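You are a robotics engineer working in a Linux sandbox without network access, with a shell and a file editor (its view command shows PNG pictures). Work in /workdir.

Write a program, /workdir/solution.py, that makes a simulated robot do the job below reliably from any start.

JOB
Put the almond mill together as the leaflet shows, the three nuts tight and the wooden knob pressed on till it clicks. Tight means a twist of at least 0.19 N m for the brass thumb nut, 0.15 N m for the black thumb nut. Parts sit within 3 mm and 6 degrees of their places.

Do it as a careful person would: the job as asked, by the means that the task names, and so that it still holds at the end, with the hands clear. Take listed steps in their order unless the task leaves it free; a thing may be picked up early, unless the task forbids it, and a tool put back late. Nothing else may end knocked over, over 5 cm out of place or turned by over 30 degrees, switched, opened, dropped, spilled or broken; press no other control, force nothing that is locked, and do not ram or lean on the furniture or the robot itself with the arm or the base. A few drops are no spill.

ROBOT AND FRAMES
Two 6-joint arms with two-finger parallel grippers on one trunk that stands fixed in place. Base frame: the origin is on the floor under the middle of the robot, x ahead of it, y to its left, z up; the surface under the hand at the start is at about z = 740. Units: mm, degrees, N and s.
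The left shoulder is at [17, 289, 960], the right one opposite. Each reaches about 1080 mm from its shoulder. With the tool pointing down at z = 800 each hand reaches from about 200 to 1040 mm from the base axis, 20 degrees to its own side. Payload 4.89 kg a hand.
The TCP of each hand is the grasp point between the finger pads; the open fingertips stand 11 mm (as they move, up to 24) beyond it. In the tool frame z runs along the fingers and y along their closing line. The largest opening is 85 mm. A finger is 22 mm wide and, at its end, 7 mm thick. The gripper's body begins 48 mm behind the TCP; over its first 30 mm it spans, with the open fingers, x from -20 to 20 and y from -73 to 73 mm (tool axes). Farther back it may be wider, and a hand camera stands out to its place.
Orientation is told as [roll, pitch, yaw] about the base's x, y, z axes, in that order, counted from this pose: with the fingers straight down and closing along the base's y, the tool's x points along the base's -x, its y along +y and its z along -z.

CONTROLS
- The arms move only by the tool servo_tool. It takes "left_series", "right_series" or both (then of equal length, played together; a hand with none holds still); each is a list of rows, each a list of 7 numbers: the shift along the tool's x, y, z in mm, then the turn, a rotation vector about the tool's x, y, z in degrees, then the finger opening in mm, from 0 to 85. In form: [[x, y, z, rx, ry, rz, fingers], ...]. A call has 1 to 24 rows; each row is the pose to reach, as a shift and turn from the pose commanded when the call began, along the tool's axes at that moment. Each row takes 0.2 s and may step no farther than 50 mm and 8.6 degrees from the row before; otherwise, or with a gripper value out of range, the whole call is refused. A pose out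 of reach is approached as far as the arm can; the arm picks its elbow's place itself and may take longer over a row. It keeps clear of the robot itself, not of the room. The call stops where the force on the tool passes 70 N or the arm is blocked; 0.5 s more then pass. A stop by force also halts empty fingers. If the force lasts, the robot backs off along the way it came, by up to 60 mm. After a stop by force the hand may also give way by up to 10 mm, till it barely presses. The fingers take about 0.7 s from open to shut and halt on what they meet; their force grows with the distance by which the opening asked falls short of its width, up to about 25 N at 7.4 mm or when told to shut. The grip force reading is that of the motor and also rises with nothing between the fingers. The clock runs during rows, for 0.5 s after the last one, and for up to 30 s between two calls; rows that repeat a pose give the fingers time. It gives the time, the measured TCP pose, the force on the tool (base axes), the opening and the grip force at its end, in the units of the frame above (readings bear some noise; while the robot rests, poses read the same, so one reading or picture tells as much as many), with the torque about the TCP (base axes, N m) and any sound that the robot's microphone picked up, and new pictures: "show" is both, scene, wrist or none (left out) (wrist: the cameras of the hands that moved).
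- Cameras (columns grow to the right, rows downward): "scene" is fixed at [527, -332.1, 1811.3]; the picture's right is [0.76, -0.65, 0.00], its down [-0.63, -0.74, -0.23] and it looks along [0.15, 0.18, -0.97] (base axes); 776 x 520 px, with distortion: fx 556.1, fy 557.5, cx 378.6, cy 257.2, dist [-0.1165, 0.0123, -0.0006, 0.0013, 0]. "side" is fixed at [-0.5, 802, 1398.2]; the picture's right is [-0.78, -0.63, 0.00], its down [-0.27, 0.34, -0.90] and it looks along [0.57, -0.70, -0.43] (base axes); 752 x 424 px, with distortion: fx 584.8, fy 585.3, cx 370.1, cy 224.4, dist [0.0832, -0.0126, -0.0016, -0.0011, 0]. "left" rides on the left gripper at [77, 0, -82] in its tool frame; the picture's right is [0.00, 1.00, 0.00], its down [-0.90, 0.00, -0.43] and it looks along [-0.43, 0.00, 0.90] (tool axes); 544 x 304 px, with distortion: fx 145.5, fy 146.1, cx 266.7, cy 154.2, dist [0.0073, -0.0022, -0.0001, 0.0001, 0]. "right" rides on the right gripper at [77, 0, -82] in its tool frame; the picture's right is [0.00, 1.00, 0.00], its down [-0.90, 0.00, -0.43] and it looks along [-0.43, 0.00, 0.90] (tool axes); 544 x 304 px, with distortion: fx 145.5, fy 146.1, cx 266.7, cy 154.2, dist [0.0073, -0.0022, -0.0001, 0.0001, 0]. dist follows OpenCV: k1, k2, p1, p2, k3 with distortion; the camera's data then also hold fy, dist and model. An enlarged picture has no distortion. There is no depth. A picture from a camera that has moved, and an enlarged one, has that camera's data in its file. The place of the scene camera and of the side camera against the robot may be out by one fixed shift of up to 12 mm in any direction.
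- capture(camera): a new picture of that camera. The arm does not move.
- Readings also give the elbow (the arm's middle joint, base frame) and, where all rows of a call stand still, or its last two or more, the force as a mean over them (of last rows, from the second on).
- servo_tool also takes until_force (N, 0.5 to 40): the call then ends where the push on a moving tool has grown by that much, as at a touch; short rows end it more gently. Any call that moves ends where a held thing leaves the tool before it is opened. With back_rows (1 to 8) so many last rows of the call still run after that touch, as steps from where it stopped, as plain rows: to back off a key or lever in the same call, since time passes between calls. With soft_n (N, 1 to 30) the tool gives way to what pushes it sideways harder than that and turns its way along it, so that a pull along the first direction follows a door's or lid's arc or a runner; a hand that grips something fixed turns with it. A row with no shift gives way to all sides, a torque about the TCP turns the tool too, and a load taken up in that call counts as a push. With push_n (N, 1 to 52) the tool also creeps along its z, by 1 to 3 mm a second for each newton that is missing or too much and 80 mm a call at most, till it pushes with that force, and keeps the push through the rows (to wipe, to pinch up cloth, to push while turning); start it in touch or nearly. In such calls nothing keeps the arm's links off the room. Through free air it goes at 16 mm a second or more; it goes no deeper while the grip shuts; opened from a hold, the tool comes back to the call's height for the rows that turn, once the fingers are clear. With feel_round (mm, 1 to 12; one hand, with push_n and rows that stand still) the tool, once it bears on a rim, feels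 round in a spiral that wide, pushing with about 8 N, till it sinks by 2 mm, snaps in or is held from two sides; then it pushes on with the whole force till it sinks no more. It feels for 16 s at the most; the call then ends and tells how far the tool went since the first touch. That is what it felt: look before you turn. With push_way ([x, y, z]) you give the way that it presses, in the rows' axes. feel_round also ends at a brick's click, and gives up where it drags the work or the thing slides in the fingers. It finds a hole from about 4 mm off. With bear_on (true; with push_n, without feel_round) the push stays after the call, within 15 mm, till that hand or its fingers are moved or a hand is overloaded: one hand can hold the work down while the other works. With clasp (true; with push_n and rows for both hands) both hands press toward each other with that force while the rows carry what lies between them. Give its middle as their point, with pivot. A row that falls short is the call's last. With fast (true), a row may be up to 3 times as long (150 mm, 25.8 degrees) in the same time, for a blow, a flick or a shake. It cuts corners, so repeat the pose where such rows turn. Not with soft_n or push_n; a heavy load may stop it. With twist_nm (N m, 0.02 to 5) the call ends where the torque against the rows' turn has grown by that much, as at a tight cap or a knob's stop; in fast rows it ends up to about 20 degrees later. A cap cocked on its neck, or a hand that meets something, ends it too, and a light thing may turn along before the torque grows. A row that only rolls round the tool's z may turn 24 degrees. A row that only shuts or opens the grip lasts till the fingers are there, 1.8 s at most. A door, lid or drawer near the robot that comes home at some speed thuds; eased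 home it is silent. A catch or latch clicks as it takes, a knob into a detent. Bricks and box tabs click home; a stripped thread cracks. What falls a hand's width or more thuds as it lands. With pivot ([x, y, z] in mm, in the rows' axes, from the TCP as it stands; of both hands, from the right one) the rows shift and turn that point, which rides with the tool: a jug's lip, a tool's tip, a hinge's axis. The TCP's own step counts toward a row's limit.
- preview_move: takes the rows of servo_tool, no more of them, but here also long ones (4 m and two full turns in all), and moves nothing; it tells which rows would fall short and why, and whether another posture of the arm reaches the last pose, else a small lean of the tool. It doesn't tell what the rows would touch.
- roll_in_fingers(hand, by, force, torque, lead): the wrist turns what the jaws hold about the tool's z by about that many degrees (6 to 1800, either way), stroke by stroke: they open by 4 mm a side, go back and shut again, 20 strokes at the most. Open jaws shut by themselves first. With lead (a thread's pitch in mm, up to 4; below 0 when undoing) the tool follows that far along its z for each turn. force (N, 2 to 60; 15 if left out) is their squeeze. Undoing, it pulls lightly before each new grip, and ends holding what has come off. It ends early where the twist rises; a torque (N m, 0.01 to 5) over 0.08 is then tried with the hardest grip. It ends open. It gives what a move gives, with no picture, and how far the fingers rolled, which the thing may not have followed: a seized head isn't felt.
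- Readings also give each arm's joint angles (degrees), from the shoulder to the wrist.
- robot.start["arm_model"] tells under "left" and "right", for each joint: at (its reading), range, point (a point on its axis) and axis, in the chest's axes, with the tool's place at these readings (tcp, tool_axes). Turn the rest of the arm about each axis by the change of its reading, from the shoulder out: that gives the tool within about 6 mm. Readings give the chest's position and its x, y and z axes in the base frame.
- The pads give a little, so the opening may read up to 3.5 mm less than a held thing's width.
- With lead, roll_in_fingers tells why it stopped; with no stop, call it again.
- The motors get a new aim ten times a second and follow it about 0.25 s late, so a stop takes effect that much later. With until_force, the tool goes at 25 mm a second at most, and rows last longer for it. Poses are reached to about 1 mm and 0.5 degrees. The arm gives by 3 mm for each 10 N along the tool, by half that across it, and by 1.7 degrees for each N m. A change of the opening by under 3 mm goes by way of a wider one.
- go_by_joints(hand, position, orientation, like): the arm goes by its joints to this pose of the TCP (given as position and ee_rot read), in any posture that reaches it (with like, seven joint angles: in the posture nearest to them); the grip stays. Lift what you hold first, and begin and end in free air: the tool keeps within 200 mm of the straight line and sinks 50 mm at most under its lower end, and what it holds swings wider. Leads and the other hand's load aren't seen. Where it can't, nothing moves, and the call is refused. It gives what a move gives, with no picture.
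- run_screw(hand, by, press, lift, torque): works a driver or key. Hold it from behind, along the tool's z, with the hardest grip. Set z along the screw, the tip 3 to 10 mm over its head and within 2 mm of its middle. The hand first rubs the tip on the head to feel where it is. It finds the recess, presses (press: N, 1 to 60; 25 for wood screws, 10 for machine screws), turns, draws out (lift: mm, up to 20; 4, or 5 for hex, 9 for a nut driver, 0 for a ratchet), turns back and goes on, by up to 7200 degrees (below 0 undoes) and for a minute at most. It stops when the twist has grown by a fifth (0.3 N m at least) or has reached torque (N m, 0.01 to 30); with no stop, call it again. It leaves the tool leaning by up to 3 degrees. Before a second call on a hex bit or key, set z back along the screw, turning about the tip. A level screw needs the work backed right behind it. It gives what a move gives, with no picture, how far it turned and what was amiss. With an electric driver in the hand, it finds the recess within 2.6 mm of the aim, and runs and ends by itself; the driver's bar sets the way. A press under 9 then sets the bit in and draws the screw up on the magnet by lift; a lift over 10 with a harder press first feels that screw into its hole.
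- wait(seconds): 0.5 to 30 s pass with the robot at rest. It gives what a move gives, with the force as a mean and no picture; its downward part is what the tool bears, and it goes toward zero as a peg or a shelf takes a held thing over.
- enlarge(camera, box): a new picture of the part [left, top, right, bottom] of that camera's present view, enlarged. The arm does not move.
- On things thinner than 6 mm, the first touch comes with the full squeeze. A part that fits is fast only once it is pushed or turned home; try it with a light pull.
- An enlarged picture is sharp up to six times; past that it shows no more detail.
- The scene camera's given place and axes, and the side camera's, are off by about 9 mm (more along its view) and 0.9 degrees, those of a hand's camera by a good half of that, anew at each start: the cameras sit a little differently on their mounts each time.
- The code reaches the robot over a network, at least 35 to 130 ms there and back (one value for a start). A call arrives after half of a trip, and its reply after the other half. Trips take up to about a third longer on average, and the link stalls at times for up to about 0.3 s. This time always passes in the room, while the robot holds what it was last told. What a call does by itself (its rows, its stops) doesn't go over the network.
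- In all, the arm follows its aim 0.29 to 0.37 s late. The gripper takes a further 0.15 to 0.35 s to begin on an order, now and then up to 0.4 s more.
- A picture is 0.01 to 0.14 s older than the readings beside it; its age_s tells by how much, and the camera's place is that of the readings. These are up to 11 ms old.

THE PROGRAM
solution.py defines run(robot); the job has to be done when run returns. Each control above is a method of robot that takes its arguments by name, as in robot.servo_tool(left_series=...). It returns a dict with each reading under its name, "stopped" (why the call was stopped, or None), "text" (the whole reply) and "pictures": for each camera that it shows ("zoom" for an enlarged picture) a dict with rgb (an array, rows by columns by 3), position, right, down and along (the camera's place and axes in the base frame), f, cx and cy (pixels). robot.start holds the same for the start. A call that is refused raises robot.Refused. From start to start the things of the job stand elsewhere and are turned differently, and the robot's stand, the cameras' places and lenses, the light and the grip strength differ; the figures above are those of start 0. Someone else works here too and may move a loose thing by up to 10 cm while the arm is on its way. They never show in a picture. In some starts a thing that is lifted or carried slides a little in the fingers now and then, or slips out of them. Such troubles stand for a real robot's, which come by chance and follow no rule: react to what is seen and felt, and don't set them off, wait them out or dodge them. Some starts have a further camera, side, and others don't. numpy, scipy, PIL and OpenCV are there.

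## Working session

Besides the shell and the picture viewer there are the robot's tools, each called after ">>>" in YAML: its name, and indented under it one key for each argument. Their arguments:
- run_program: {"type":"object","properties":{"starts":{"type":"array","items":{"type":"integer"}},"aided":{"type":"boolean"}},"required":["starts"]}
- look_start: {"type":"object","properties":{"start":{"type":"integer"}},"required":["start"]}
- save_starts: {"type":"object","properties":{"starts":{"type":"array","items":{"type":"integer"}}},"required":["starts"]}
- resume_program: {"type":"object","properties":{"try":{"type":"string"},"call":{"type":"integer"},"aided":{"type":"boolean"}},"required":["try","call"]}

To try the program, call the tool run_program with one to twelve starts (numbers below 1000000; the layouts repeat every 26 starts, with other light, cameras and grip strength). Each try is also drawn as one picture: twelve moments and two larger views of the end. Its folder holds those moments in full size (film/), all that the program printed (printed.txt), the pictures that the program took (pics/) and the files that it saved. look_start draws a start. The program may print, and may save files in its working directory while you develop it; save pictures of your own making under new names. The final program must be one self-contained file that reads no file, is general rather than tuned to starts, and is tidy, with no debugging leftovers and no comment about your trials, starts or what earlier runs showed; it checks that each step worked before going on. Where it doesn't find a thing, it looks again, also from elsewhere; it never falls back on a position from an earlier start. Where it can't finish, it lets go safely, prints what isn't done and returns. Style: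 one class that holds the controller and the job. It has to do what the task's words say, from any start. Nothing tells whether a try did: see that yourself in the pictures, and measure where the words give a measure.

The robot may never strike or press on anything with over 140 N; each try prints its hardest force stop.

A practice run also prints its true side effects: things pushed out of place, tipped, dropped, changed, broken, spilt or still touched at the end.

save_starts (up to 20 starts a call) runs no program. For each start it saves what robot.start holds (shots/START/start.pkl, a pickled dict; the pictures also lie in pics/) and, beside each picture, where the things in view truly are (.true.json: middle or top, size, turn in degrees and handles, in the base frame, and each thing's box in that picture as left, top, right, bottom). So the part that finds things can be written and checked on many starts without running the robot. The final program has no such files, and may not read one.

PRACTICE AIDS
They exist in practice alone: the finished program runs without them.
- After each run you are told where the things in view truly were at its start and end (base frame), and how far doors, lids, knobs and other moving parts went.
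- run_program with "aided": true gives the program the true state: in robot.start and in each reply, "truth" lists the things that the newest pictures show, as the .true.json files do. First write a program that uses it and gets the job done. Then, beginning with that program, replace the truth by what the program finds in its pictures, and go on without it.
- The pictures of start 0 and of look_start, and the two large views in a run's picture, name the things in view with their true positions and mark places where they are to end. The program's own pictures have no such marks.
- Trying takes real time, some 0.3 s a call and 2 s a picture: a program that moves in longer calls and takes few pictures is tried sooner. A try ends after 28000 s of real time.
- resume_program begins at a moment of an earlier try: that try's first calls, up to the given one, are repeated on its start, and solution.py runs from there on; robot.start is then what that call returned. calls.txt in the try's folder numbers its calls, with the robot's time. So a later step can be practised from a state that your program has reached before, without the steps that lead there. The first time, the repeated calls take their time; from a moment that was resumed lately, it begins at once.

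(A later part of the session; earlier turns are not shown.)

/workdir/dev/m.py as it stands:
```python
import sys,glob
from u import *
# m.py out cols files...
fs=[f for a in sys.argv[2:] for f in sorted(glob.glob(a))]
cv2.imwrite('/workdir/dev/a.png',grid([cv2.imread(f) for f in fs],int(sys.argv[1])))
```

View /workdir/runs/036_start51/film.png

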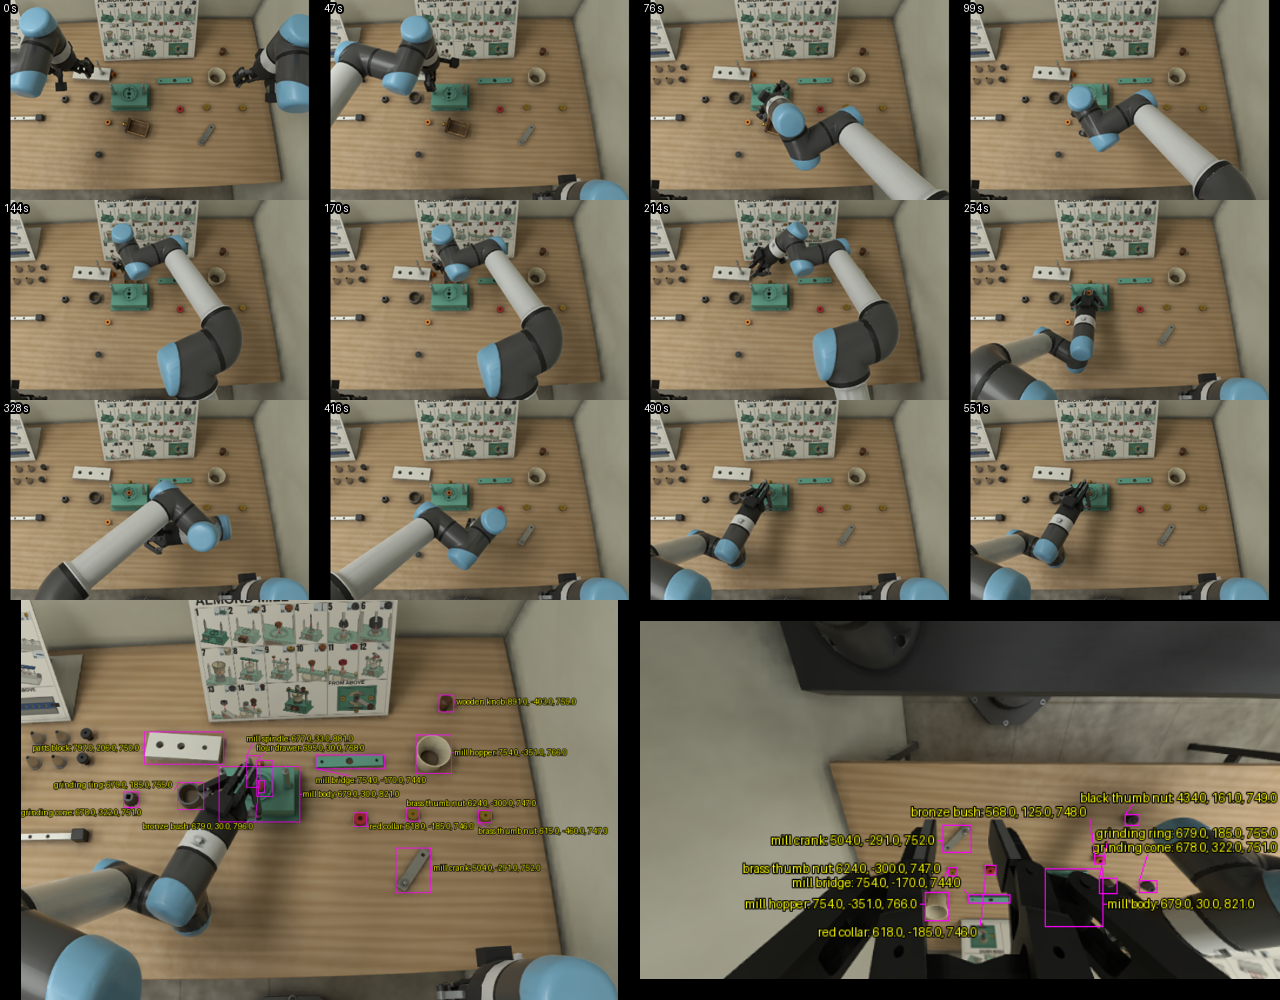

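```bash
cd /workdir/runs/036_start51; grep -v "^  fit" log.txt | sed -n '/^184 t/,$p' | cut -c1-200 | grep -v "chart_bench\|feel_past/aim\|look enlarge\|feel_past  " | sed 's/<lambda>.stack.lower_onto.//'; cd ../../dev; python3 m.py 3 ../runs/036_start51/fit/{189,190,195,196,202,203}_*.jpg; ls ../runs/036_start51/fit | tail -50 | tr '\n' ' '
```

```text
184 t416 bring/fetch/take/travel   L [481.4, -43.0, 815.5] [-0.1, 17.9, -88.4] F[0.2, -1.1, 0.2] T[0.04, -0.03, -0.01] w22.1  
186 t429 bring/fetch/take/close_on   L [479.6, -42.0, 791.7] [-0.1, 17.9, -89.4] F[0.5, 0.2, -0.3] T[0.03, -0.04, -0.01] w22.1  
187 t431 bring/fetch/take/close_on/touch  {'until_force': 8} L [481.6, -42.2, 768.5] [-0.1, 17.9, -89.4] F[0.0, 1.2, 0.3] T[-0.02, 0.03, -0.03] w22.1  
188 t433 mbda>/stack/lower_onto/bring/fetch/take/close_on/set_fingers   L [481.6, -42.2, 768.5] [0.0, 17.9, -89.4] F[0.0, 0.9, -0.3] T[-0.02, 0.01, -0.03] w10.3  
189 t434 bring/fetch/take/lift   L [482.4, -41.8, 802.7] [-0.1, 17.9, -89.4] F[0.1, 0.7, -1.7] T[-0.03, 0.0, -0.01] w10.3  
  hold mill spindle [ 0.18  0.32  0.02  0.78 -0.01  0.21] 0.61 [ 2.81 -0.04  5.01  0.1  -4.22  0.02] 0.77 
  slid mill spindle 190 [ 2.81 -0.04  5.01  0.1  -4.22  0.02] 0.77
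191 t436 bring/fetch/take/lift   L [482.2, -42.6, 813.6] [0.0, 17.8, -89.3] F[0.5, -0.1, -1.5] T[-0.06, 0.01, -0.02] w10.3  
192 t440 bring/hold_over/travel   L [601.2, 16.0, 937.6] [16.1, -61.5, -40.5] F[0.2, -0.3, -1.1] T[-0.01, 0.01, 0.0] w10.3  
193 t442 bring/hold_over/travel   L [655.3, 42.5, 936.6] [0.1, -70.7, -24.3] F[0.4, 0.1, -2.2] T[-0.02, 0.03, 0.0] w10.3  
  hold mill spindle [ 0.27  0.24  0.01  0.52 -0.    0.18] 0.75 [-1.83  0.19 -2.83  0.47  2.36  0.15] 0.81 
196 t444 bring/hold_over/tare wait {'seconds': 0.5}   
197 t445   L [654.3, 39.4, 919.4] [0.2, -70.7, -23.9] F[0.1, -0.6, -1.3] T[0.0, -0.01, 0.02] w9.5  
200 t449 feel_past/probe   L [654.5, 40.9, 912.3] [0.2, -71.1, -23.9] F[0.7, -0.1, 4.0] T[-0.01, -0.03, 0.01] w9.5  
  caught mill spindle 200 14 [0. 0. 0. 0. 0. 0.] 14.7 [ 1.1 -0.5  5. ] 
  hold mill spindle [ 0.54 -0.09 -0.03 -0.19  0.19 -0.06] 0.6 [-0.33 -0.05 -2.01 -0.03  2.62 -0.02] 0.77 
  slid mill spindle 202 [-0.33 -0.05 -2.01 -0.03  2.62 -0.02] 0.77
207 t456 feel_past/probe   L [655.2, 40.9, 911.0] [-0.2, -73.8, -23.3] F[-0.2, 0.9, 4.0] T[0.01, -0.04, 0.01] w9.5  
  caught mill spindle 207 14 [-0.72  0.54  0.    0.    0.    0.  ] 14.3 [0.2 0.5 5. ] 
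  hold mill spindle [-0.03  0.06  0.02  0.12 -0.03  0.04] 0.78 [-1.02  0.07 -0.09  0.14  1.3   0.04] 0.79 
215 t464 feel_past/probe   L [656.6, 40.1, 911.0] [-0.1, -73.8, -23.4] F[-0.2, 0.4, 3.3] T[0.02, 0.0, 0.02] w9.5  
  caught mill spindle 215 14 [ 0.72 -0.54  0.    0.    0.    0.  ] 14.3 [0.2 0.  4.3] 
  hold mill spindle [0.02 0.02 0.01 0.03 0.05 0.01] 0.78 [-0.88  0.04 -0.27  0.06  1.26  0.02] 0.79 
220 t469 feel_past/probe   L [655.0, 40.4, 911.4] [-0.2, -73.8, -23.2] F[-0.2, -0.1, 2.9] T[0.0, -0.03, -0.02] w9.5  
221 t471 feel_past/probe   L [654.7, 40.3, 911.2] [0.5, -74.1, -24.0] F[0.9, -0.3, 8.2] T[-0.15, -0.24, 0.02] w9.5  
  caught mill spindle 221 14 [-0.83 -0.35  0.    0.    0.    0.  ] 14.6 [ 1.3 -0.7  9.2] 
  hold mill spindle [-0.    0.    0.01  0.03 -0.05  0.01] 0.78 [ 0.06  0.01 -0.07  0.07 -0.12  0.01] 0.78 
229 t479 feel_past/probe   L [657.4, 40.4, 911.2] [-0.9, -73.8, -22.6] F[-0.3, -0.6, 4.8] T[-0.03, -0.02, 0.0] w9.5  
  caught mill spindle 229 14 [ 0.83  0.35 -0.    0.    0.    0.  ] 14.5 [ 0.1 -1.   5.8] 
  hold mill spindle [0.08 0.03 0.01 0.07 0.04 0.02] 0.77 [ 2.33 -0.01 -0.01 -0.06 -2.08 -0.02] 0.79 
237 t487 feel_past/probe   L [655.3, 39.3, 911.0] [1.5, -73.9, -24.9] F[-0.8, 0.0, 3.1] T[-0.02, -0.02, 0.01] w9.5  
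238 t489 feel_past/probe   L [655.1, 39.5, 910.9] [1.2, -74.1, -24.6] F[0.6, 2.1, 6.3] T[-0.03, -0.18, 0.02] w9.5  
  caught mill spindle 238 14 [-0.11 -0.89  0.    0.    0.    0.  ] 14.2 [1.  1.7 7.3] 
  hold mill spindle [-0.16 -0.04 -0.   -0.13  0.04 -0.03] 0.78 [-1.23 -0.    0.17 -0.17  1.58 -0.04] 0.8 
244 t495 feel_past/probe   L [656.2, 39.7, 911.1] [0.9, -73.8, -24.3] F[1.0, -0.4, 2.1] T[-0.01, 0.0, 0.03] w9.5  
245 t496 feel_past/probe   L [656.7, 39.7, 911.0] [0.6, -74.0, -24.0] F[0.5, -0.3, 5.7] T[0.01, -0.17, 0.01] w9.5  
  caught mill spindle 245 14 [ 0.4  -0.03  0.    0.    0.    0.  ] 14.4 [ 0.9 -0.7  6.7] 
  hold mill spindle [0.14 0.03 0.01 0.02 0.16 0.01] 0.8 [-0.89  0.09 -0.14  0.03  1.56  0.02] 0.8 
250 t501 feel_past/probe   L [656.2, 40.9, 911.2] [0.1, -73.6, -23.5] F[-1.3, 0.3, 2.2] T[-0.01, 0.02, 0.0] w9.5  
251 t503 feel_past/probe   L [656.6, 40.9, 910.9] [0.1, -74.1, -23.6] F[-1.5, 0.1, 7.5] T[-0.04, -0.08, -0.01] w9.5  
  caught mill spindle 251 14 [0.11 0.89 0.   0.   0.   0.  ] 14.2 [-1.1 -0.3  8.5] 
  hold mill spindle [ 0.01 -0.03 -0.01 -0.07  0.23 -0.02] 0.75 [-1.15 -0.03 -0.32 -0.06  1.77 -0.02] 0.8 
259 t511 feel_past/probe   L [655.4, 41.5, 911.1] [0.2, -73.8, -23.6] F[0.0, 0.5, 3.8] T[-0.02, -0.03, 0.0] w9.5  
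  caught mill spindle 259 14 [-1.44  1.08  0.    0.    0.    0.  ] 14.1 [0.4 0.1 4.8] 
  hold mill spindle [-0.12  0.01 -0.02  0.01  0.17  0.  ] 0.77 [-1.23  0.02 -0.38  0.01  1.61  0.  ] 0.79 
267 t519 feel_past/probe   L [657.0, 39.8, 910.9] [-0.8, -74.4, -22.7] F[-0.3, -0.7, 2.6] T[-0.01, -0.01, -0.02] w9.5  
268 t520 feel_past/probe   L [656.3, 40.3, 910.6] [-1.2, -74.8, -22.4] F[-0.3, -0.5, 7.5] T[-0.12, -0.12, 0.0] w9.5  
  caught mill spindle 268 14 [ 1.44 -1.08  0.    0.    0.    0.  ] 14.1 [ 0.1 -0.9  8.5] 
  hold mill spindle [-0.1   0.   -0.01  0.03  0.1   0.01] 0.77 [-1.12 -0.02 -0.33  0.07  1.47  0.01] 0.8 
273 t525 feel_past/probe   L [654.2, 39.5, 910.9] [1.0, -74.3, -24.9] F[-0.8, -0.3, 4.6] T[0.0, -0.02, 0.02] w9.5  
  caught mill spindle 273 14 [-1.66 -0.71  0.    0.    0.    0.  ] 14.2 [-0.4 -0.7  5.6] 
  hold mill spindle [-0.13 -0.01 -0.02 -0.01  0.17 -0.  ] 0.75 [-1.05 -0.06 -0.38 -0.01  1.43 -0.01] 0.76 
281 t534 feel_past/probe   L [657.6, 41.1, 910.9] [-0.6, -74.6, -22.8] F[0.6, 0.4, 4.1] T[-0.01, -0.09, 0.02] w9.5  
  caught mill spindle 281 14 [ 1.66  0.71 -0.    0.    0.    0.  ] 14.4 [1.  0.  5.1] 
  hold mill spindle [-0.14 -0.03 -0.   -0.07  0.06 -0.02] 0.77 [-1.08 -0.04 -0.43 -0.05  1.55 -0.02] 0.8 
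289 t542 feel_past/probe   L [656.1, 37.9, 910.8] [1.8, -74.8, -25.1] F[-0.5, -0.1, 4.4] T[0.03, -0.06, -0.01] w9.5  
  caught mill spindle 289 14 [-0.22 -1.79  0.    0.    0.    0.  ] 14.5 [-0.1 -0.5  5.4] 
  hold mill spindle [ 0.01  0.01 -0.    0.02  0.08  0.01] 0.77 [-0.48  0.03 -0.36  0.01  0.82  0.  ] 0.82 
297 t550 feel_past/probe   L [657.1, 42.4, 911.0] [-0.8, -74.5, -22.6] F[-0.7, 0.1, 5.0] T[-0.02, -0.03, -0.02] w9.5  
  caught mill spindle 297 14 [0.22 1.79 0.   0.   0.   0.  ] 14.6 [-0.3 -0.3  6. ] 
  hold mill spindle [-0.08  0.01 -0.02  0.    0.12  0.  ] 0.8 [-0.99  0.01 -0.5  -0.03  1.58 -0.  ] 0.8 
  at 299 feel_past
170_3.jpg 171_1.jpg 171_10.jpg 171_2.jpg 171_3.jpg 171_4.jpg 171_5.jpg 171_6.jpg 171_7.jpg 171_8.jpg 171_9.jpg 185_1.jpg 185_2.jpg 185_3.jpg 185_4.jpg 185_5.jpg 190_1.jpg 190_2.jpg 194_1.jpg 194_2.jpg 195_1.jpg 195_2.jpg 202_1.jpg 202_2.jpg 209_1.jpg 209_2.jpg 217_1.jpg 217_2.jpg 223_1.jpg 223_2.jpg 231_1.jpg 231_2.jpg 240_1.jpg 240_2.jpg 247_1.jpg 247_2.jpg 253_1.jpg 253_2.jpg 261_1.jpg 261_2.jpg 270_1.jpg 270_2.jpg 275_1.jpg 275_2.jpg 283_1.jpg 283_2.jpg 291_1.jpg 291_2.jpg 299_1.jpg 299_2.jpg 
```

```bash
cd /workdir/dev; python3 m.py 3 ../runs/036_start51/fit/{129_2,132_2,185_5,190_2,195_2,202_2,247_2,299_1,299_2}.jpg
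```

```text
(no output)
```

View /workdir/dev/a.png

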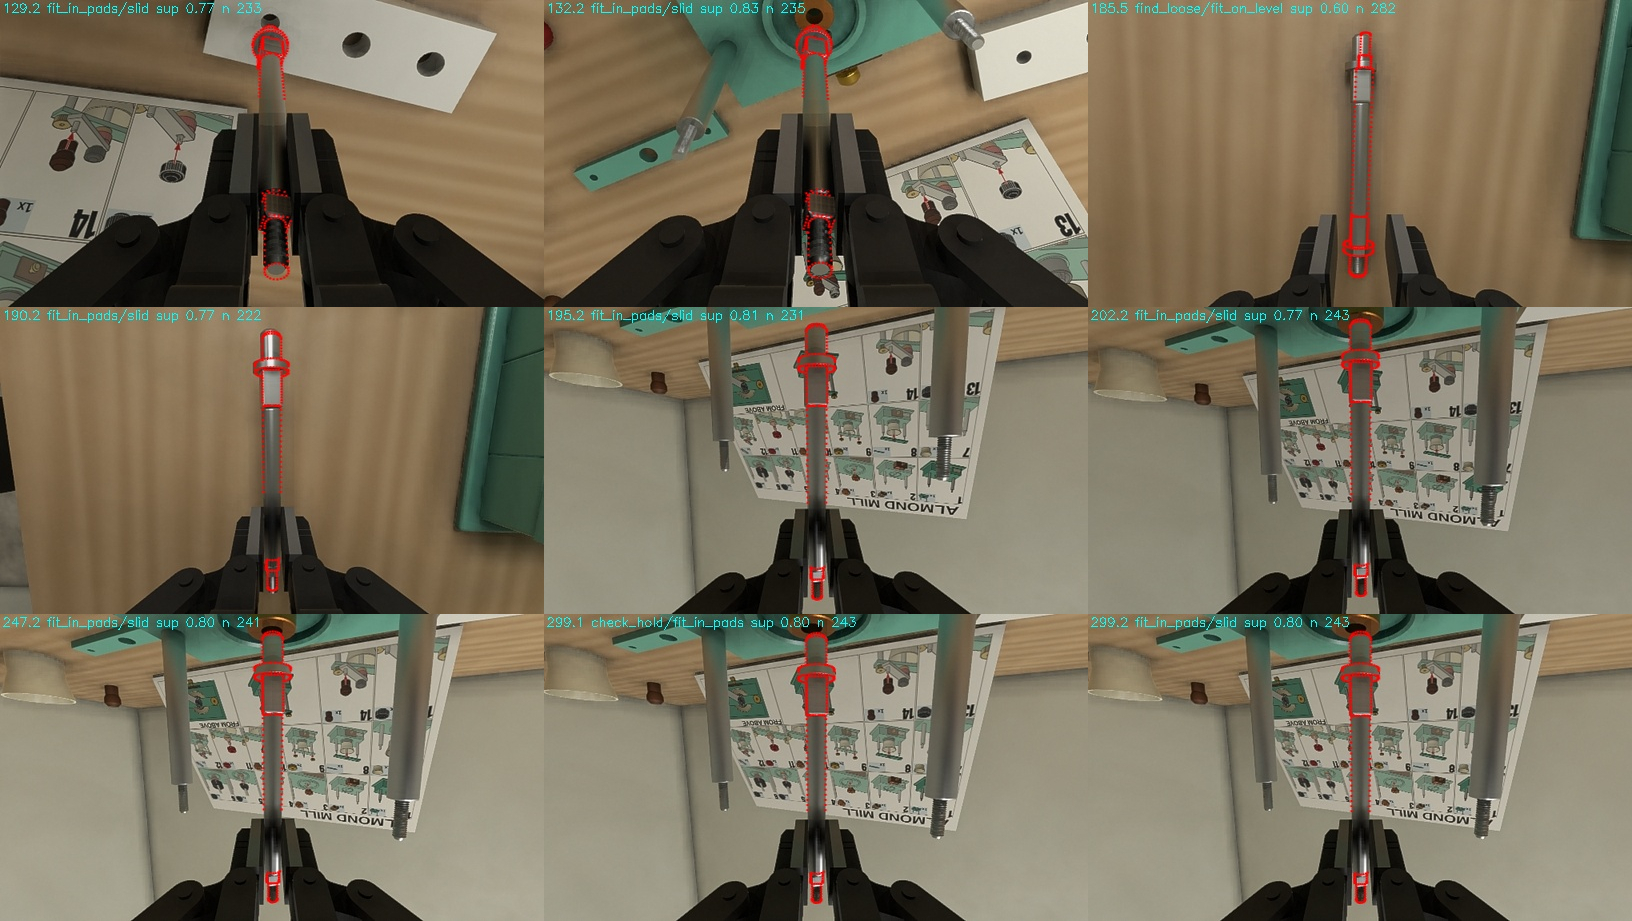

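```bash
cd /workdir/runs/036_start209; grep -v "^  fit" log.txt | sed -n '/^198 t/,/^330 t/p' | cut -c1-215 | grep -v "chart_bench\|feel_past/aim\|look enlarge\|feel_past  \|park/travel" | sed 's/<lambda>.stack.lower_onto.//;s/T\[[^]]*\]//' | head -90
```

```text
200 t439 bring/fetch/take/travel   R [664.4, -320.9, 840.0] [0.0, 30.3, 14.6] F[-0.2, 0.3, -0.5]  w84.8  
202 t440 bring/fetch/take/close_on   R [664.2, -318.4, 815.7] [0.2, 29.8, 15.2] F[-0.4, -0.3, 0.6]  w84.8  
203 t441 bring/fetch/take/close_on/touch  {'until_force': 8} R [663.0, -319.2, 800.2] [0.0, 30.2, 15.1] F[0.2, 0.0, -0.2]  w84.8  
204 t443 mbda>/stack/lower_onto/bring/fetch/take/close_on/set_fingers   R [663.1, -319.0, 800.7] [-0.3, 30.1, 14.9] F[-0.8, 0.5, -0.5]  w76.5  
205 t445 bring/fetch/take/lift   R [662.7, -318.2, 835.4] [-0.3, 30.0, 14.9] F[0.3, 0.3, -0.4]  w76.5  
  hold mill hopper [-0.01  0.07  0.   -0.03 -0.04 -0.  ] 0.96 [ 0.02  0.16 -0.01 -0.09 -0.08  0.  ] 0.96 
207 t447 bring/hold_over/travel   R [661.6, -301.7, 1018.5] [0.2, 28.5, 21.8] F[-0.4, 0.7, 0.2]  w2.7 stopped in row 9 (right hand): the held thing left the tool; the com
  at 207 bring/hold_over/travel/play/check_load
208 t448 withdraw/back_out/set_fingers   R [661.6, -302.4, 1018.8] [0.2, 28.5, 21.6] F[0.6, -0.4, -0.8]  w10.8  
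209 t451 withdraw/back_out/touch  {'until_force': 10} R [661.1, -301.6, 1058.2] [0.2, 28.5, 21.6] F[0.9, 0.3, 0.2]  w10.8  
survey [] []
220 t470 bring/fetch/free_up/inspect/travel   R [789.2, -279.0, 882.6] [0.2, 0.5, -0.1] F[-0.6, 0.1, -1.1]  w85.0  
222 t483 >/stack/lower_onto/bring/fetch/free_up/set_aside/take/travel   R [791.7, -279.6, 836.1] [-0.2, 0.0, -0.1] F[-0.7, 0.6, -0.1]  w82.0  
224 t484 stack/lower_onto/bring/fetch/free_up/set_aside/take/close_on   R [791.5, -279.7, 811.9] [0.0, -0.1, 0.3] F[0.3, 0.3, 0.3]  w82.0  
225 t487 lower_onto/bring/fetch/free_up/set_aside/take/close_on/touch  {'until_force': 8} R [791.4, -279.4, 756.2] [0.1, -0.3, 0.2] F[-0.3, -1.8, 0.6]  w82.0  
226 t489 onto/bring/fetch/free_up/set_aside/take/close_on/set_fingers   R [791.1, -279.2, 756.8] [0.1, -0.3, 0.0] F[0.0, 0.0, 0.7]  w72.8  
227 t491 da>/stack/lower_onto/bring/fetch/free_up/set_aside/take/lift   R [791.6, -279.5, 791.7] [0.5, 0.0, -0.1] F[0.0, -0.2, -0.6]  w71.6  
  hold mill hopper [ 0.65  0.    0.07  0.   -0.23 -0.  ] 0.63 [ 0.45 -0.    0.94 -0.02 -0.17  0.  ] 0.75 
  hold mill hopper [ 0.72 -0.    0.05 -0.   -0.19  0.  ] 0.73 [ 0.69 -0.02  0.51 -0.01 -0.36  0.  ] 0.81 
  hold mill hopper [ 0.05 -0.    2.37 -0.01 -0.03  0.  ] 0.77 [ 0.67 -0.02  0.62 -0.01 -0.29  0.  ] 0.8 
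  hold mill hopper [-1.79  0.    6.08 -0.    9.93 -0.  ] 0.43 [ 0.66 -0.02  0.73 -0.02 -0.88  0.  ] 0.79 
  hold mill hopper [-1.23 -0.    5.97 -0.    1.87 -0.  ] 0.62 [ 0.48 -0.02  1.19 -0.02 -0.63  0.  ] 0.8 
  hold mill hopper [ 6.11 -0.    5.9  -0.    9.9  -0.  ] 0.44 [ 0.52 -0.02  1.06 -0.02 -0.72  0.  ] 0.75 
230 t499 ack/lower_onto/bring/fetch/free_up/set_aside/put_down/travel   R [430.5, 50.5, 800.5] [-0.4, 0.6, 30.0] F[-0.1, 0.0, -0.3]  w67.1  
  hold mill hopper [ 0.1   0.02  0.01  0.01 -0.05 -0.  ] 0.28 [-0.01  0.05  8.8   0.02  0.38  0.  ] 0.82 
  slid mill hopper 231 [-0.01  0.05  8.8   0.02  0.38  0.  ] 0.82
232 t501 tack/lower_onto/bring/fetch/free_up/set_aside/put_down/touch  {'until_force': 6} R [429.0, 49.6, 774.9] [0.2, -0.3, 30.0] F[0.3, 0.3, -1.2]  w67.1  
233 t503 tack/lower_onto/bring/fetch/free_up/set_aside/put_down/touch  {'until_force': 4} R [430.8, 49.6, 767.3] [0.0, 0.0, 30.0] F[-0.2, -0.9, 1.0]  w67.1 stopped in row 4 (right hand): the for
234 t504 to/bring/fetch/free_up/set_aside/put_down/let_go/set_fingers   R [430.8, 49.6, 767.3] [0.0, 0.1, 30.0] F[0.3, 0.2, 0.5]  w83.6  
235 t505 ack/lower_onto/bring/fetch/free_up/set_aside/put_down/let_go   R [430.5, 49.7, 817.1] [0.0, 0.0, 30.0] F[-1.0, 0.6, 0.5]  w83.6  
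236 t508 bring/fetch/free_up/inspect/travel   R [429.9, 50.3, 883.6] [-0.1, 0.0, 0.1] F[-0.1, -0.6, 0.1]  w83.6  
239 t524 >/stack/lower_onto/bring/fetch/free_up/set_aside/take/travel   L [431.2, 50.6, 837.1] [0.3, -0.1, 30.1] F[0.6, -0.1, -0.8]  w81.9  
241 t525 stack/lower_onto/bring/fetch/free_up/set_aside/take/close_on   L [430.6, 49.2, 811.6] [-0.3, -0.1, 30.1] F[-0.9, 0.7, 1.1]  w81.9  
242 t528 lower_onto/bring/fetch/free_up/set_aside/take/close_on/touch  {'until_force': 8} L [431.5, 49.9, 756.3] [0.2, 0.0, 30.1] F[0.7, 0.3, -0.1]  w81.9  
243 t530 onto/bring/fetch/free_up/set_aside/take/close_on/set_fingers   L [431.5, 49.9, 756.4] [0.2, 0.0, 30.1] F[-0.2, -1.1, -0.6]  w72.6  
244 t531 da>/stack/lower_onto/bring/fetch/free_up/set_aside/take/lift   L [430.9, 49.9, 791.3] [0.2, 0.0, 30.1] F[-0.2, -0.9, -0.8]  w72.6  
  hold mill hopper [-0.05  0.02  0.02  0.    0.11  0.  ] 0.66 [-0.22  0.09  0.2   0.02  0.16  0.  ] 0.69 
  hold mill hopper [0.01 0.02 0.01 0.   0.08 0.  ] 0.82 [-0.06  0.07  0.12  0.02  0.12  0.  ] 0.82 
  hold mill hopper [0.01 0.02 0.01 0.   0.08 0.  ] 0.82 [-0.06  0.07  0.12  0.02  0.12  0.  ] 0.82 
  hold mill hopper [-2.06  0.    6.06 -0.    9.95 -0.  ] 0.43 [ 0.27  0.07 -0.71  0.02 -0.38 -0.  ] 0.8 
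  hold mill hopper [-2.24  0.    5.97  0.    3.33  0.  ] 0.58 [-0.14  0.1   0.21  0.03  0.14 -0.  ] 0.79 
  hold mill hopper [ 2.69  0.    6.16 -0.   29.99 -0.  ] 0.4 [-1.62  0.    6.62 -0.   15.73  0.  ] 0.48 
247 t536 ack/lower_onto/bring/fetch/free_up/set_aside/put_down/travel   L [430.6, 100.5, 801.2] [-0.3, 0.0, 29.6] F[0.1, -0.9, -1.2]  w72.6  
  hold mill hopper [-0.07  0.02  0.01  0.    0.06  0.  ] 0.68 [-0.2   0.1   0.18  0.02  0.04  0.  ] 0.68 
  hold mill hopper [-0.    0.02  0.01  0.01  0.04  0.  ] 0.84 [-0.06  0.09  0.11  0.03  0.06  0.  ] 0.84 
  hold mill hopper [-0.    0.02  0.01  0.01  0.04  0.  ] 0.84 [-0.06  0.09  0.11  0.03  0.06  0.  ] 0.84 
  hold mill hopper [-2.07  0.    6.06  0.    9.98  0.  ] 0.41 [ 0.27  0.08 -0.69  0.03 -0.42 -0.  ] 0.86 
  hold mill hopper [-2.22  0.    5.98  0.    3.3   0.  ] 0.62 [ 0.3   0.09 -0.76  0.04 -0.46 -0.  ] 0.86 
  hold mill hopper [5.15 0.01 5.92 0.   9.86 0.  ] 0.42 [ 0.    0.11 -0.03  0.04 -0.03 -0.  ] 0.86 
250 t540 tack/lower_onto/bring/fetch/free_up/set_aside/put_down/touch  {'until_force': 6} L [430.4, 100.4, 764.8] [-0.1, 0.0, 30.1] F[0.6, 1.0, -0.3]  w72.6  
251 t542 tack/lower_onto/bring/fetch/free_up/set_aside/put_down/touch  {'until_force': 4} L [430.1, 100.5, 756.6] [0.2, 0.0, 30.1] F[0.6, 0.2, 0.0]  w72.6 stopped in row 4 (left hand): the force 
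252 t543 to/bring/fetch/free_up/set_aside/put_down/let_go/set_fingers   L [430.4, 100.0, 756.6] [0.2, 0.0, 30.1] F[0.1, 0.1, 0.0]  w83.8  
253 t544 ack/lower_onto/bring/fetch/free_up/set_aside/put_down/let_go   L [429.5, 99.6, 807.8] [0.1, 0.0, 30.1] F[0.3, -0.2, 0.3]  w83.8  
254 t547 bring/fetch/free_up/inspect/travel   L [430.6, 99.8, 882.0] [0.4, 0.0, -0.1] F[0.5, -0.5, 0.1]  w83.8  
256 t560 >/stack/lower_onto/bring/fetch/free_up/set_aside/take/travel   L [430.7, 99.9, 838.1] [0.0, -0.1, 30.0] F[0.2, 0.4, -0.1]  w83.8  
258 t562 stack/lower_onto/bring/fetch/free_up/set_aside/take/close_on   L [429.3, 100.1, 812.3] [0.0, 0.4, 30.0] F[0.2, 0.1, 0.7]  w83.8  
259 t565 lower_onto/bring/fetch/free_up/set_aside/take/close_on/touch  {'until_force': 8} L [430.4, 100.5, 755.5] [0.0, -0.1, 30.0] F[0.0, 0.1, 0.2]  w83.8  
260 t567 onto/bring/fetch/free_up/set_aside/take/close_on/set_fingers   L [430.3, 100.5, 755.7] [-0.1, -0.1, 30.0] F[-0.2, 0.4, -0.7]  w72.8  
261 t569 da>/stack/lower_onto/bring/fetch/free_up/set_aside/take/lift   L [429.9, 100.7, 791.1] [-0.1, -0.1, 30.0] F[0.0, 0.5, 2.6]  w58.7  
  hold mill hopper [ 0.12 -0.    0.01 -0.    0.01 -0.  ] 0.27 [  2.6    0.01   7.56   0.   -14.52  -0.  ] 0.46 
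  hold mill hopper [-0.    0.   -0.    0.   -0.06 -0.  ] 0.27 [  2.39   0.01   8.05  -0.   -14.71   0.  ] 0.57 
  hold mill hopper [-0.26  0.03 35.96 -0.01 -0.18 -0.  ] 0.91 [-0.61  0.09 36.48 -0.04 -0.36 -0.  ] 0.92 
  hold mill hopper [ 1.51 -0.   30.02  0.   -1.8  -0.  ] 0.55 [-0.46  0.1  36.2  -0.04 -0.29 -0.  ] 0.93 
  hold mill hopper [-1.87  0.   37.88 -0.    9.86 -0.  ] 0.6 [-0.82  0.07 36.65 -0.03 -0.5   0.  ] 0.92 
  hold mill hopper [-8.67 -0.   41.56  0.   -9.85 -0.  ] 0.54 [-0.49  0.07 36.23 -0.03 -0.42  0.  ] 0.91 
  slid mill hopper 263 [-0.46  0.1  36.2  -0.04 -0.29 -0.  ] 0.93
264 t574 ack/lower_onto/bring/fetch/free_up/set_aside/take/lift/touch  {'until_force': 4} L [429.9, 100.7, 791.1] [-0.1, -0.1, 29.9] F[-0.3, -0.3, 0.4]  w58.7 stopped in row 3 (left hand): the fo
265 t575 o/bring/fetch/free_up/set_aside/take/lift/let_go/set_fingers   L [429.9, 100.7, 791.1] [-0.1, -0.1, 29.9] F[0.5, 0.2, -0.1]  w84.0  
266 t576 ck/lower_onto/bring/fetch/free_up/set_aside/take/lift/let_go   L [430.0, 100.3, 840.7] [-0.2, -0.2, 30.0] F[-0.1, -0.4, 0.1]  w84.0  
267 t591 >/stack/lower_onto/bring/fetch/free_up/set_aside/take/travel   L [429.9, 100.5, 837.9] [-0.1, -0.1, 15.0] F[1.2, 0.4, 0.4]  w84.0  
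269 t595 stack/lower_onto/bring/fetch/free_up/set_aside/take/close_on   L [429.8, 100.2, 812.4] [0.1, -0.6, 15.0] F[0.3, 0.6, 0.0]  w84.0  
270 t598 lower_onto/bring/fetch/free_up/set_aside/take/close_on/touch  {'until_force': 8} L [429.3, 101.6, 756.0] [-0.1, -0.1, 15.0] F[-0.3, 0.5, 0.0]  w84.0  
271 t600 onto/bring/fetch/free_up/set_aside/take/close_on/set_fingers   L [429.4, 101.5, 756.2] [-0.2, -0.1, 15.0] F[1.0, 0.3, -0.2]  w74.9  
272 t602 da>/stack/lower_onto/bring/fetch/free_up/set_aside/take/lift   L [429.3, 101.4, 791.2] [-0.2, -0.1, 15.0] F[0.0, -0.9, -0.4]  w74.9  
  hold mill hopper [ 0.03  0.02  0.03  0.   -0.16 -0.  ] 0.7 [-0.16  0.06  0.37 -0.   -0.06 -0.  ] 0.74 
274 t603 ack/lower_onto/bring/fetch/free_up/set_aside/put_down/travel   L [429.6, 49.6, 801.8] [0.3, 0.1, 15.1] F[-0.1, -0.6, -1.0]  w74.9  
  hold mill hopper [-0.04  0.02  0.01  0.   -0.08 -0.  ] 0.69 [ 0.02  0.05 -0.32  0.    0.44  0.  ] 0.73 
276 t606 tack/lower_onto/bring/fetch/free_up/set_aside/put_down/touch  {'until_force': 6} L [430.4, 49.9, 763.9] [0.1, 0.6, 14.6] F[0.4, 0.1, -1.5]  w74.9  
277 t607 tack/lower_onto/bring/fetch/free_up/set_aside/put_down/touch  {'until_force': 4} L [430.6, 50.1, 756.1] [-0.3, 0.4, 15.1] F[0.1, -0.4, 1.1]  w74.9 stopped in row 4 (left hand): the force
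278 t608 to/bring/fetch/free_up/set_aside/put_down/let_go/set_fingers   L [430.6, 50.1, 756.1] [-0.3, 0.4, 15.1] F[0.8, -0.3, -0.3]  w84.1  
279 t610 ack/lower_onto/bring/fetch/free_up/set_aside/put_down/let_go   L [430.7, 49.7, 806.1] [-0.3, 0.4, 15.1] F[-0.6, -0.2, 0.2]  w84.1  
280 t612 bring/fetch/free_up/inspect/travel   L [429.2, 49.8, 883.3] [0.2, 0.0, 0.0] F[-0.1, -0.3, -0.9]  w84.1  
282 t625 >/stack/lower_onto/bring/fetch/free_up/set_aside/take/travel   L [431.1, 50.4, 836.7] [0.0, 0.0, 29.9] F[-0.6, -0.7, 0.6]  w84.1  
284 t626 stack/lower_onto/bring/fetch/free_up/set_aside/take/close_on   L [429.6, 50.6, 812.3] [0.0, 0.0, 29.8] F[-0.6, -0.9, 0.1]  w84.1  
285 t629 lower_onto/bring/fetch/free_up/set_aside/take/close_on/touch  {'until_force': 8} L [430.3, 49.3, 756.9] [0.0, 0.0, 30.3] F[-0.1, 0.0, 0.1]  w84.1  
286 t631 onto/bring/fetch/free_up/set_aside/take/close_on/set_fingers   L [430.2, 49.3, 756.8] [0.1, 0.0, 30.3] F[0.3, -0.2, 0.8]  w72.6  
287 t633 da>/stack/lower_onto/bring/fetch/free_up/set_aside/take/lift   L [431.0, 50.2, 791.1] [0.0, 0.0, 30.3] F[-0.2, -0.7, -1.3]  w72.6  
  hold mill hopper [-0.02  0.02 -0.01  0.    0.04  0.  ] 0.67 [ 0.52  0.11 -1.32  0.05 -0.55 -0.  ] 0.69 
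  hold mill hopper [ 0.08  0.01 -0.    0.    0.02 -0.  ] 0.85 [ 0.34  0.06 -0.43  0.03  0.01 -0.  ] 0.82 
  hold mill hopper [ 0.08  0.01 -0.    0.    0.02 -0.  ] 0.85 [ 0.34  0.06 -0.43  0.03  0.01 -0.  ] 0.82 
```

View /workdir/runs/036_start209/film.png

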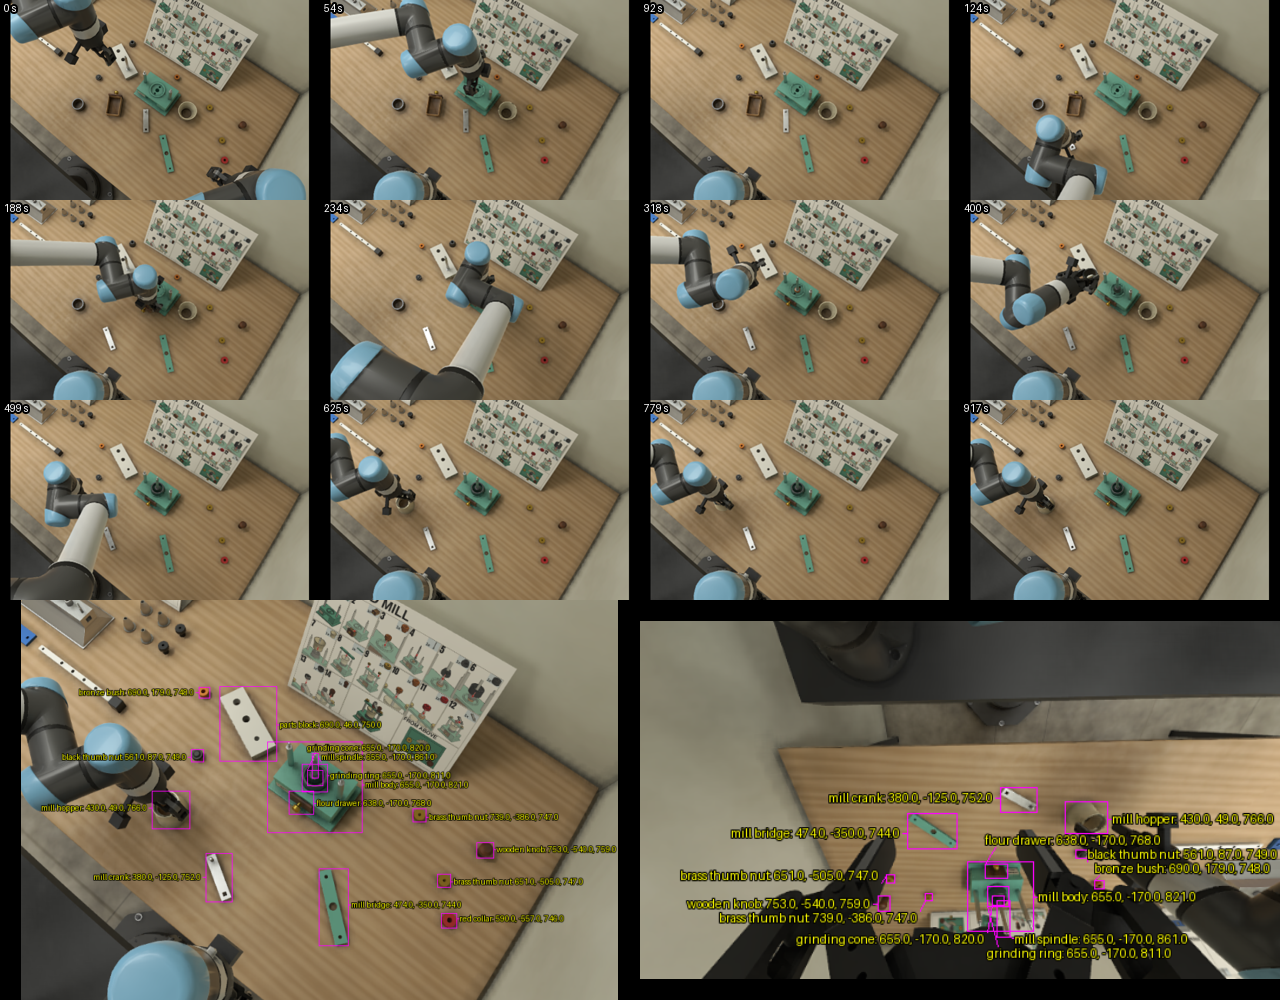

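```bash
cd /workdir/runs; f(){ grep -v "^  fit" $1/log.txt | sed -n "/^$2 t/,/^$3 t/p" | cut -c1-260 | grep -v "chart_bench\|feel_past/aim\|look enlarge\|feel_past  \|park/travel" | sed 's/<lambda>.stack.lower_onto.//'; echo; }; f 036_start213 60 72; f 036_start213 86 93; f 036_start213 108 120;  f 036_start215 120 130;  f 036_start210 33 41
```

```text
60 t169 fit_drawer/shut_drawer/travel   L [658.0, -201.2, 828.6] [0.1, -14.9, -2.4] F[-0.3, 0.1, 0.3] T[-0.01, 0.02, 0.02] w29.9  
  drawer [-35.05  -0.04   0.13   0.02  -0.27   0.29] 0.6457142857142857
63 t171 fit_drawer/shut_drawer/close_on   L [659.8, -202.4, 803.7] [0.1, -15.4, -1.4] F[1.4, 0.3, 0.7] T[0.0, -0.03, -0.04] w29.9  
64 t172 fit_drawer/shut_drawer/close_on/touch  {'until_force': 8} L [658.1, -203.2, 782.6] [0.0, -15.4, -1.4] F[-1.2, -0.6, -0.3] T[-0.02, -0.03, 0.01] w29.9  
65 t174 fit_drawer/shut_drawer/close_on/set_fingers   L [658.2, -203.3, 783.0] [0.0, -15.0, -1.4] F[-0.4, 0.6, 0.2] T[0.01, -0.01, 0.0] w17.4  
66 t175 fit_drawer/shut_drawer/tare wait {'seconds': 0.5}   
67 t177 fit_drawer/shut_drawer/press_home/advance/touch  {'until_force': 6} L [680.4, -204.0, 782.7] [0.1, -15.2, -1.2] F[2.2, 1.9, 3.0] T[0.02, -0.12, 0.11] w17.4 stopped in row 4 (left hand): the force on the tool changed by as much as was asked; the command
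68 t178 fit_drawer/shut_drawer/press_home/advance/touch  {'until_force': 6} L [681.4, -204.3, 782.5] [0.1, -15.2, -1.2] F[2.4, 1.9, 2.4] T[0.03, -0.11, 0.09] w17.4 stopped in row 1 (left hand): the force on the tool changed by as much as was asked; the command
69 t179 fit_drawer/shut_drawer/press_home/advance/touch  {'until_force': 6} L [682.1, -204.3, 782.5] [0.1, -15.2, -1.3] F[1.7, 2.8, 1.8] T[0.0, -0.14, 0.12] w17.4 stopped in row 1 (left hand): the force on the tool changed by as much as was asked; the commande
70 t180 fit_drawer/shut_drawer/press_home/advance/touch  {'until_force': 6} L [682.7, -204.6, 782.5] [0.1, -15.3, -1.1] F[0.7, 1.3, -1.1] T[-0.05, -0.01, 0.09] w17.4 stopped in row 1 (left hand): the force on the tool changed by as much as was asked; the comma
  at 70 fit_drawer/shut_drawer/press_home/advance
71 t182 withdraw/back_out/let_go/set_fingers   L [682.5, -205.4, 781.5] [0.2, -15.2, -1.1] F[-0.1, 0.7, -0.4] T[-0.02, -0.03, -0.01] w24.3  
72 t185 withdraw/back_out/touch  {'until_force': 10} L [658.1, -201.1, 827.5] [0.1, -15.2, -1.1] F[-0.2, 0.1, -0.5] T[0.01, -0.03, 0.02] w24.3  

86 t219 fit_drawer/shut_drawer/travel   R [684.3, -206.7, 826.3] [0.4, -14.8, -1.7] F[-0.5, -0.7, 0.3] T[0.01, -0.01, 0.0] w29.8  
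  drawer [-9.17 -0.74 -0.06  0.14  0.68  0.84] 0.7461538461538462
89 t220 fit_drawer/shut_drawer/close_on   R [686.2, -203.7, 807.8] [-0.2, -14.6, -1.2] F[-4.8, -2.7, 11.9] T[-0.06, -0.1, -0.06] w31.2  
90 t222 fit_drawer/shut_drawer/close_on/touch  {'until_force': 8} R [686.2, -202.8, 807.9] [-0.3, -14.8, -1.2] F[-0.4, -1.1, 1.8] T[-0.01, -0.03, 0.01] w30.4 stopped in row 2 (right hand): the force on the tool changed by as much as was asked; the commanded po
91 t222 fit_drawer/shut_drawer/close_on/set_fingers   R [686.1, -202.1, 808.2] [0.1, -14.3, -1.0] F[-2.2, 0.4, 2.8] T[-0.03, -0.01, 0.03] w30.4  
92 t223 fit_drawer/shut_drawer/close_on   R [682.4, -204.9, 827.7] [0.1, -14.3, -1.0] F[0.2, 0.4, -0.3] T[0.0, -0.02, -0.05] w29.9  
  at 92 fit_drawer/shut_drawer/close_on

  drawer [-9.86 -0.55  0.08  0.16  0.78  0.61] 0.7593984962406015
109 t261 fit_drawer/shut_drawer/close_on   R [683.0, -203.6, 804.7] [0.1, -14.1, -1.3] F[-0.9, -0.1, 0.6] T[-0.01, 0.0, 0.03] w29.7  
110 t262 fit_drawer/shut_drawer/close_on/touch  {'until_force': 8} R [685.0, -207.3, 784.3] [0.1, -14.2, -1.2] F[0.0, -0.5, -0.3] T[0.01, -0.02, 0.01] w29.7  
111 t264 fit_drawer/shut_drawer/close_on/set_fingers   R [685.2, -204.8, 784.6] [0.4, -14.2, -1.7] F[0.5, 6.3, -0.2] T[0.09, 0.03, 0.02] w17.8  
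112 t265 fit_drawer/shut_drawer/tare wait {'seconds': 0.5}   
113 t266 fit_drawer/shut_drawer/press_home/advance/touch  {'until_force': 6} R [690.3, -204.6, 784.5] [0.4, -14.0, -1.7] F[-2.6, 4.1, -0.5] T[0.08, 0.07, 0.03] w17.8  
114 t268 fit_drawer/shut_drawer/press_home/probe   R [694.6, -204.7, 785.3] [0.4, -14.0, -1.7] F[-1.7, 5.6, -0.1] T[0.09, 0.04, 0.04] w17.8  
115 t269 fit_drawer/shut_drawer/press_home/probe   R [695.8, -204.8, 785.3] [0.4, -14.0, -1.7] F[-4.1, 6.1, 0.5] T[0.05, 0.03, 0.0] w17.8  
116 t270 fit_drawer/shut_drawer/press_home/probe   R [696.2, -204.7, 785.3] [0.4, -13.9, -1.8] F[-6.1, 6.6, 0.5] T[0.04, 0.08, -0.05] w17.7  
117 t272 fit_drawer/shut_drawer/press_home/probe   R [696.5, -204.5, 785.2] [0.4, -13.8, -1.8] F[-10.0, 5.0, 1.4] T[0.1, 0.09, -0.06] w17.9  
118 t274 fit_drawer/shut_drawer/let_go/set_fingers   R [696.5, -204.4, 785.3] [0.4, -13.8, -1.8] F[-0.6, -0.5, 0.2] T[0.03, 0.01, 0.05] w24.3  
119 t275 fit_drawer/shut_drawer/let_go   R [700.7, -207.4, 830.3] [-0.1, -14.2, -1.7] F[0.4, 0.7, -0.4] T[0.03, -0.02, -0.01] w24.3  

122 t281 feel_past/probe   L [753.8, -118.9, 915.4] [0.1, -15.0, -37.4] F[-0.6, -0.1, 0.2] T[0.0, -0.01, -0.02] w10.1  
123 t282 feel_past/probe   L [754.2, -119.0, 913.6] [0.1, -15.0, -37.4] F[-1.3, 0.4, -0.9] T[0.01, 0.02, 0.03] w10.1  
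124 t283 press_home/advance/touch  {'until_force': 6} L [754.2, -118.8, 907.1] [0.1, -15.0, -37.4] F[-0.6, 0.2, -1.2] T[0.04, -0.01, -0.01] w10.1  
125 t284 press_home/probe   L [754.3, -118.8, 904.1] [0.1, -15.1, -37.4] F[0.2, 0.8, 2.7] T[-0.05, -0.02, 0.02] w10.1  
126 t286 let_go/set_fingers   L [754.3, -118.8, 901.8] [0.1, -15.1, -37.4] F[0.5, -0.3, 0.1] T[0.01, -0.03, 0.0] w16.7  
127 t287 let_go   L [753.3, -120.0, 952.4] [0.1, -15.1, -37.4] F[0.4, 0.8, 0.1] T[0.01, 0.03, -0.01] w16.7  
  seen mill spindle [ 0.13 -0.39  0.03  0.16  0.11 -1.87] 0.83 269 
done the spindle 128 287
  at 128 cone/stack/lower_onto/bring/fetch/take/travel
129 t294 withdraw/back_out/touch  {'until_force': 10} L [755.5, -115.6, 942.9] [0.1, -15.1, -37.4] F[-0.2, -0.2, 0.5] T[0.04, 0.0, -0.02] w16.7  

done finding the parts 33 95
34 t105 awer/slide_drawer_in/take_drawer/fetch/set_aside/take/travel   L [604.0, -141.7, 807.7] [0.2, 0.2, 0.2] F[-0.2, 0.2, 0.0] T[0.02, -0.03, 0.01] w37.6  
36 t107 er/slide_drawer_in/take_drawer/fetch/set_aside/take/close_on   L [604.1, -144.4, 784.1] [-0.2, -0.3, -0.3] F[-0.1, -0.1, 0.2] T[0.01, -0.02, 0.02] w37.6  
37 t108 de_drawer_in/take_drawer/fetch/set_aside/take/close_on/touch  {'until_force': 8} L [603.6, -143.7, 768.5] [0.1, 0.1, 0.2] F[-0.7, 0.2, -0.5] T[-0.02, -0.03, -0.01] w37.6  
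38 t110 wer_in/take_drawer/fetch/set_aside/take/close_on/set_fingers   L [603.5, -143.6, 768.5] [0.1, 0.1, 0.2] F[-0.7, -0.3, -0.2] T[0.01, -0.02, -0.01] w0.0  
39 t111 wer_in/take_drawer/fetch/set_aside/take/close_on/set_fingers   L [603.5, -143.6, 768.5] [0.1, 0.1, 0.2] F[0.7, -0.3, -0.2] T[0.02, -0.02, -0.03] w38.1  
40 t112 er/slide_drawer_in/take_drawer/fetch/set_aside/take/close_on   L [604.2, -144.4, 808.9] [-0.1, -0.2, -0.3] F[0.3, -0.4, 0.0] T[-0.03, 0.0, -0.02] w38.1  
  at 40 fit_drawer/slide_drawer_in/take_drawer/fetch/set_aside/take/close_on
```

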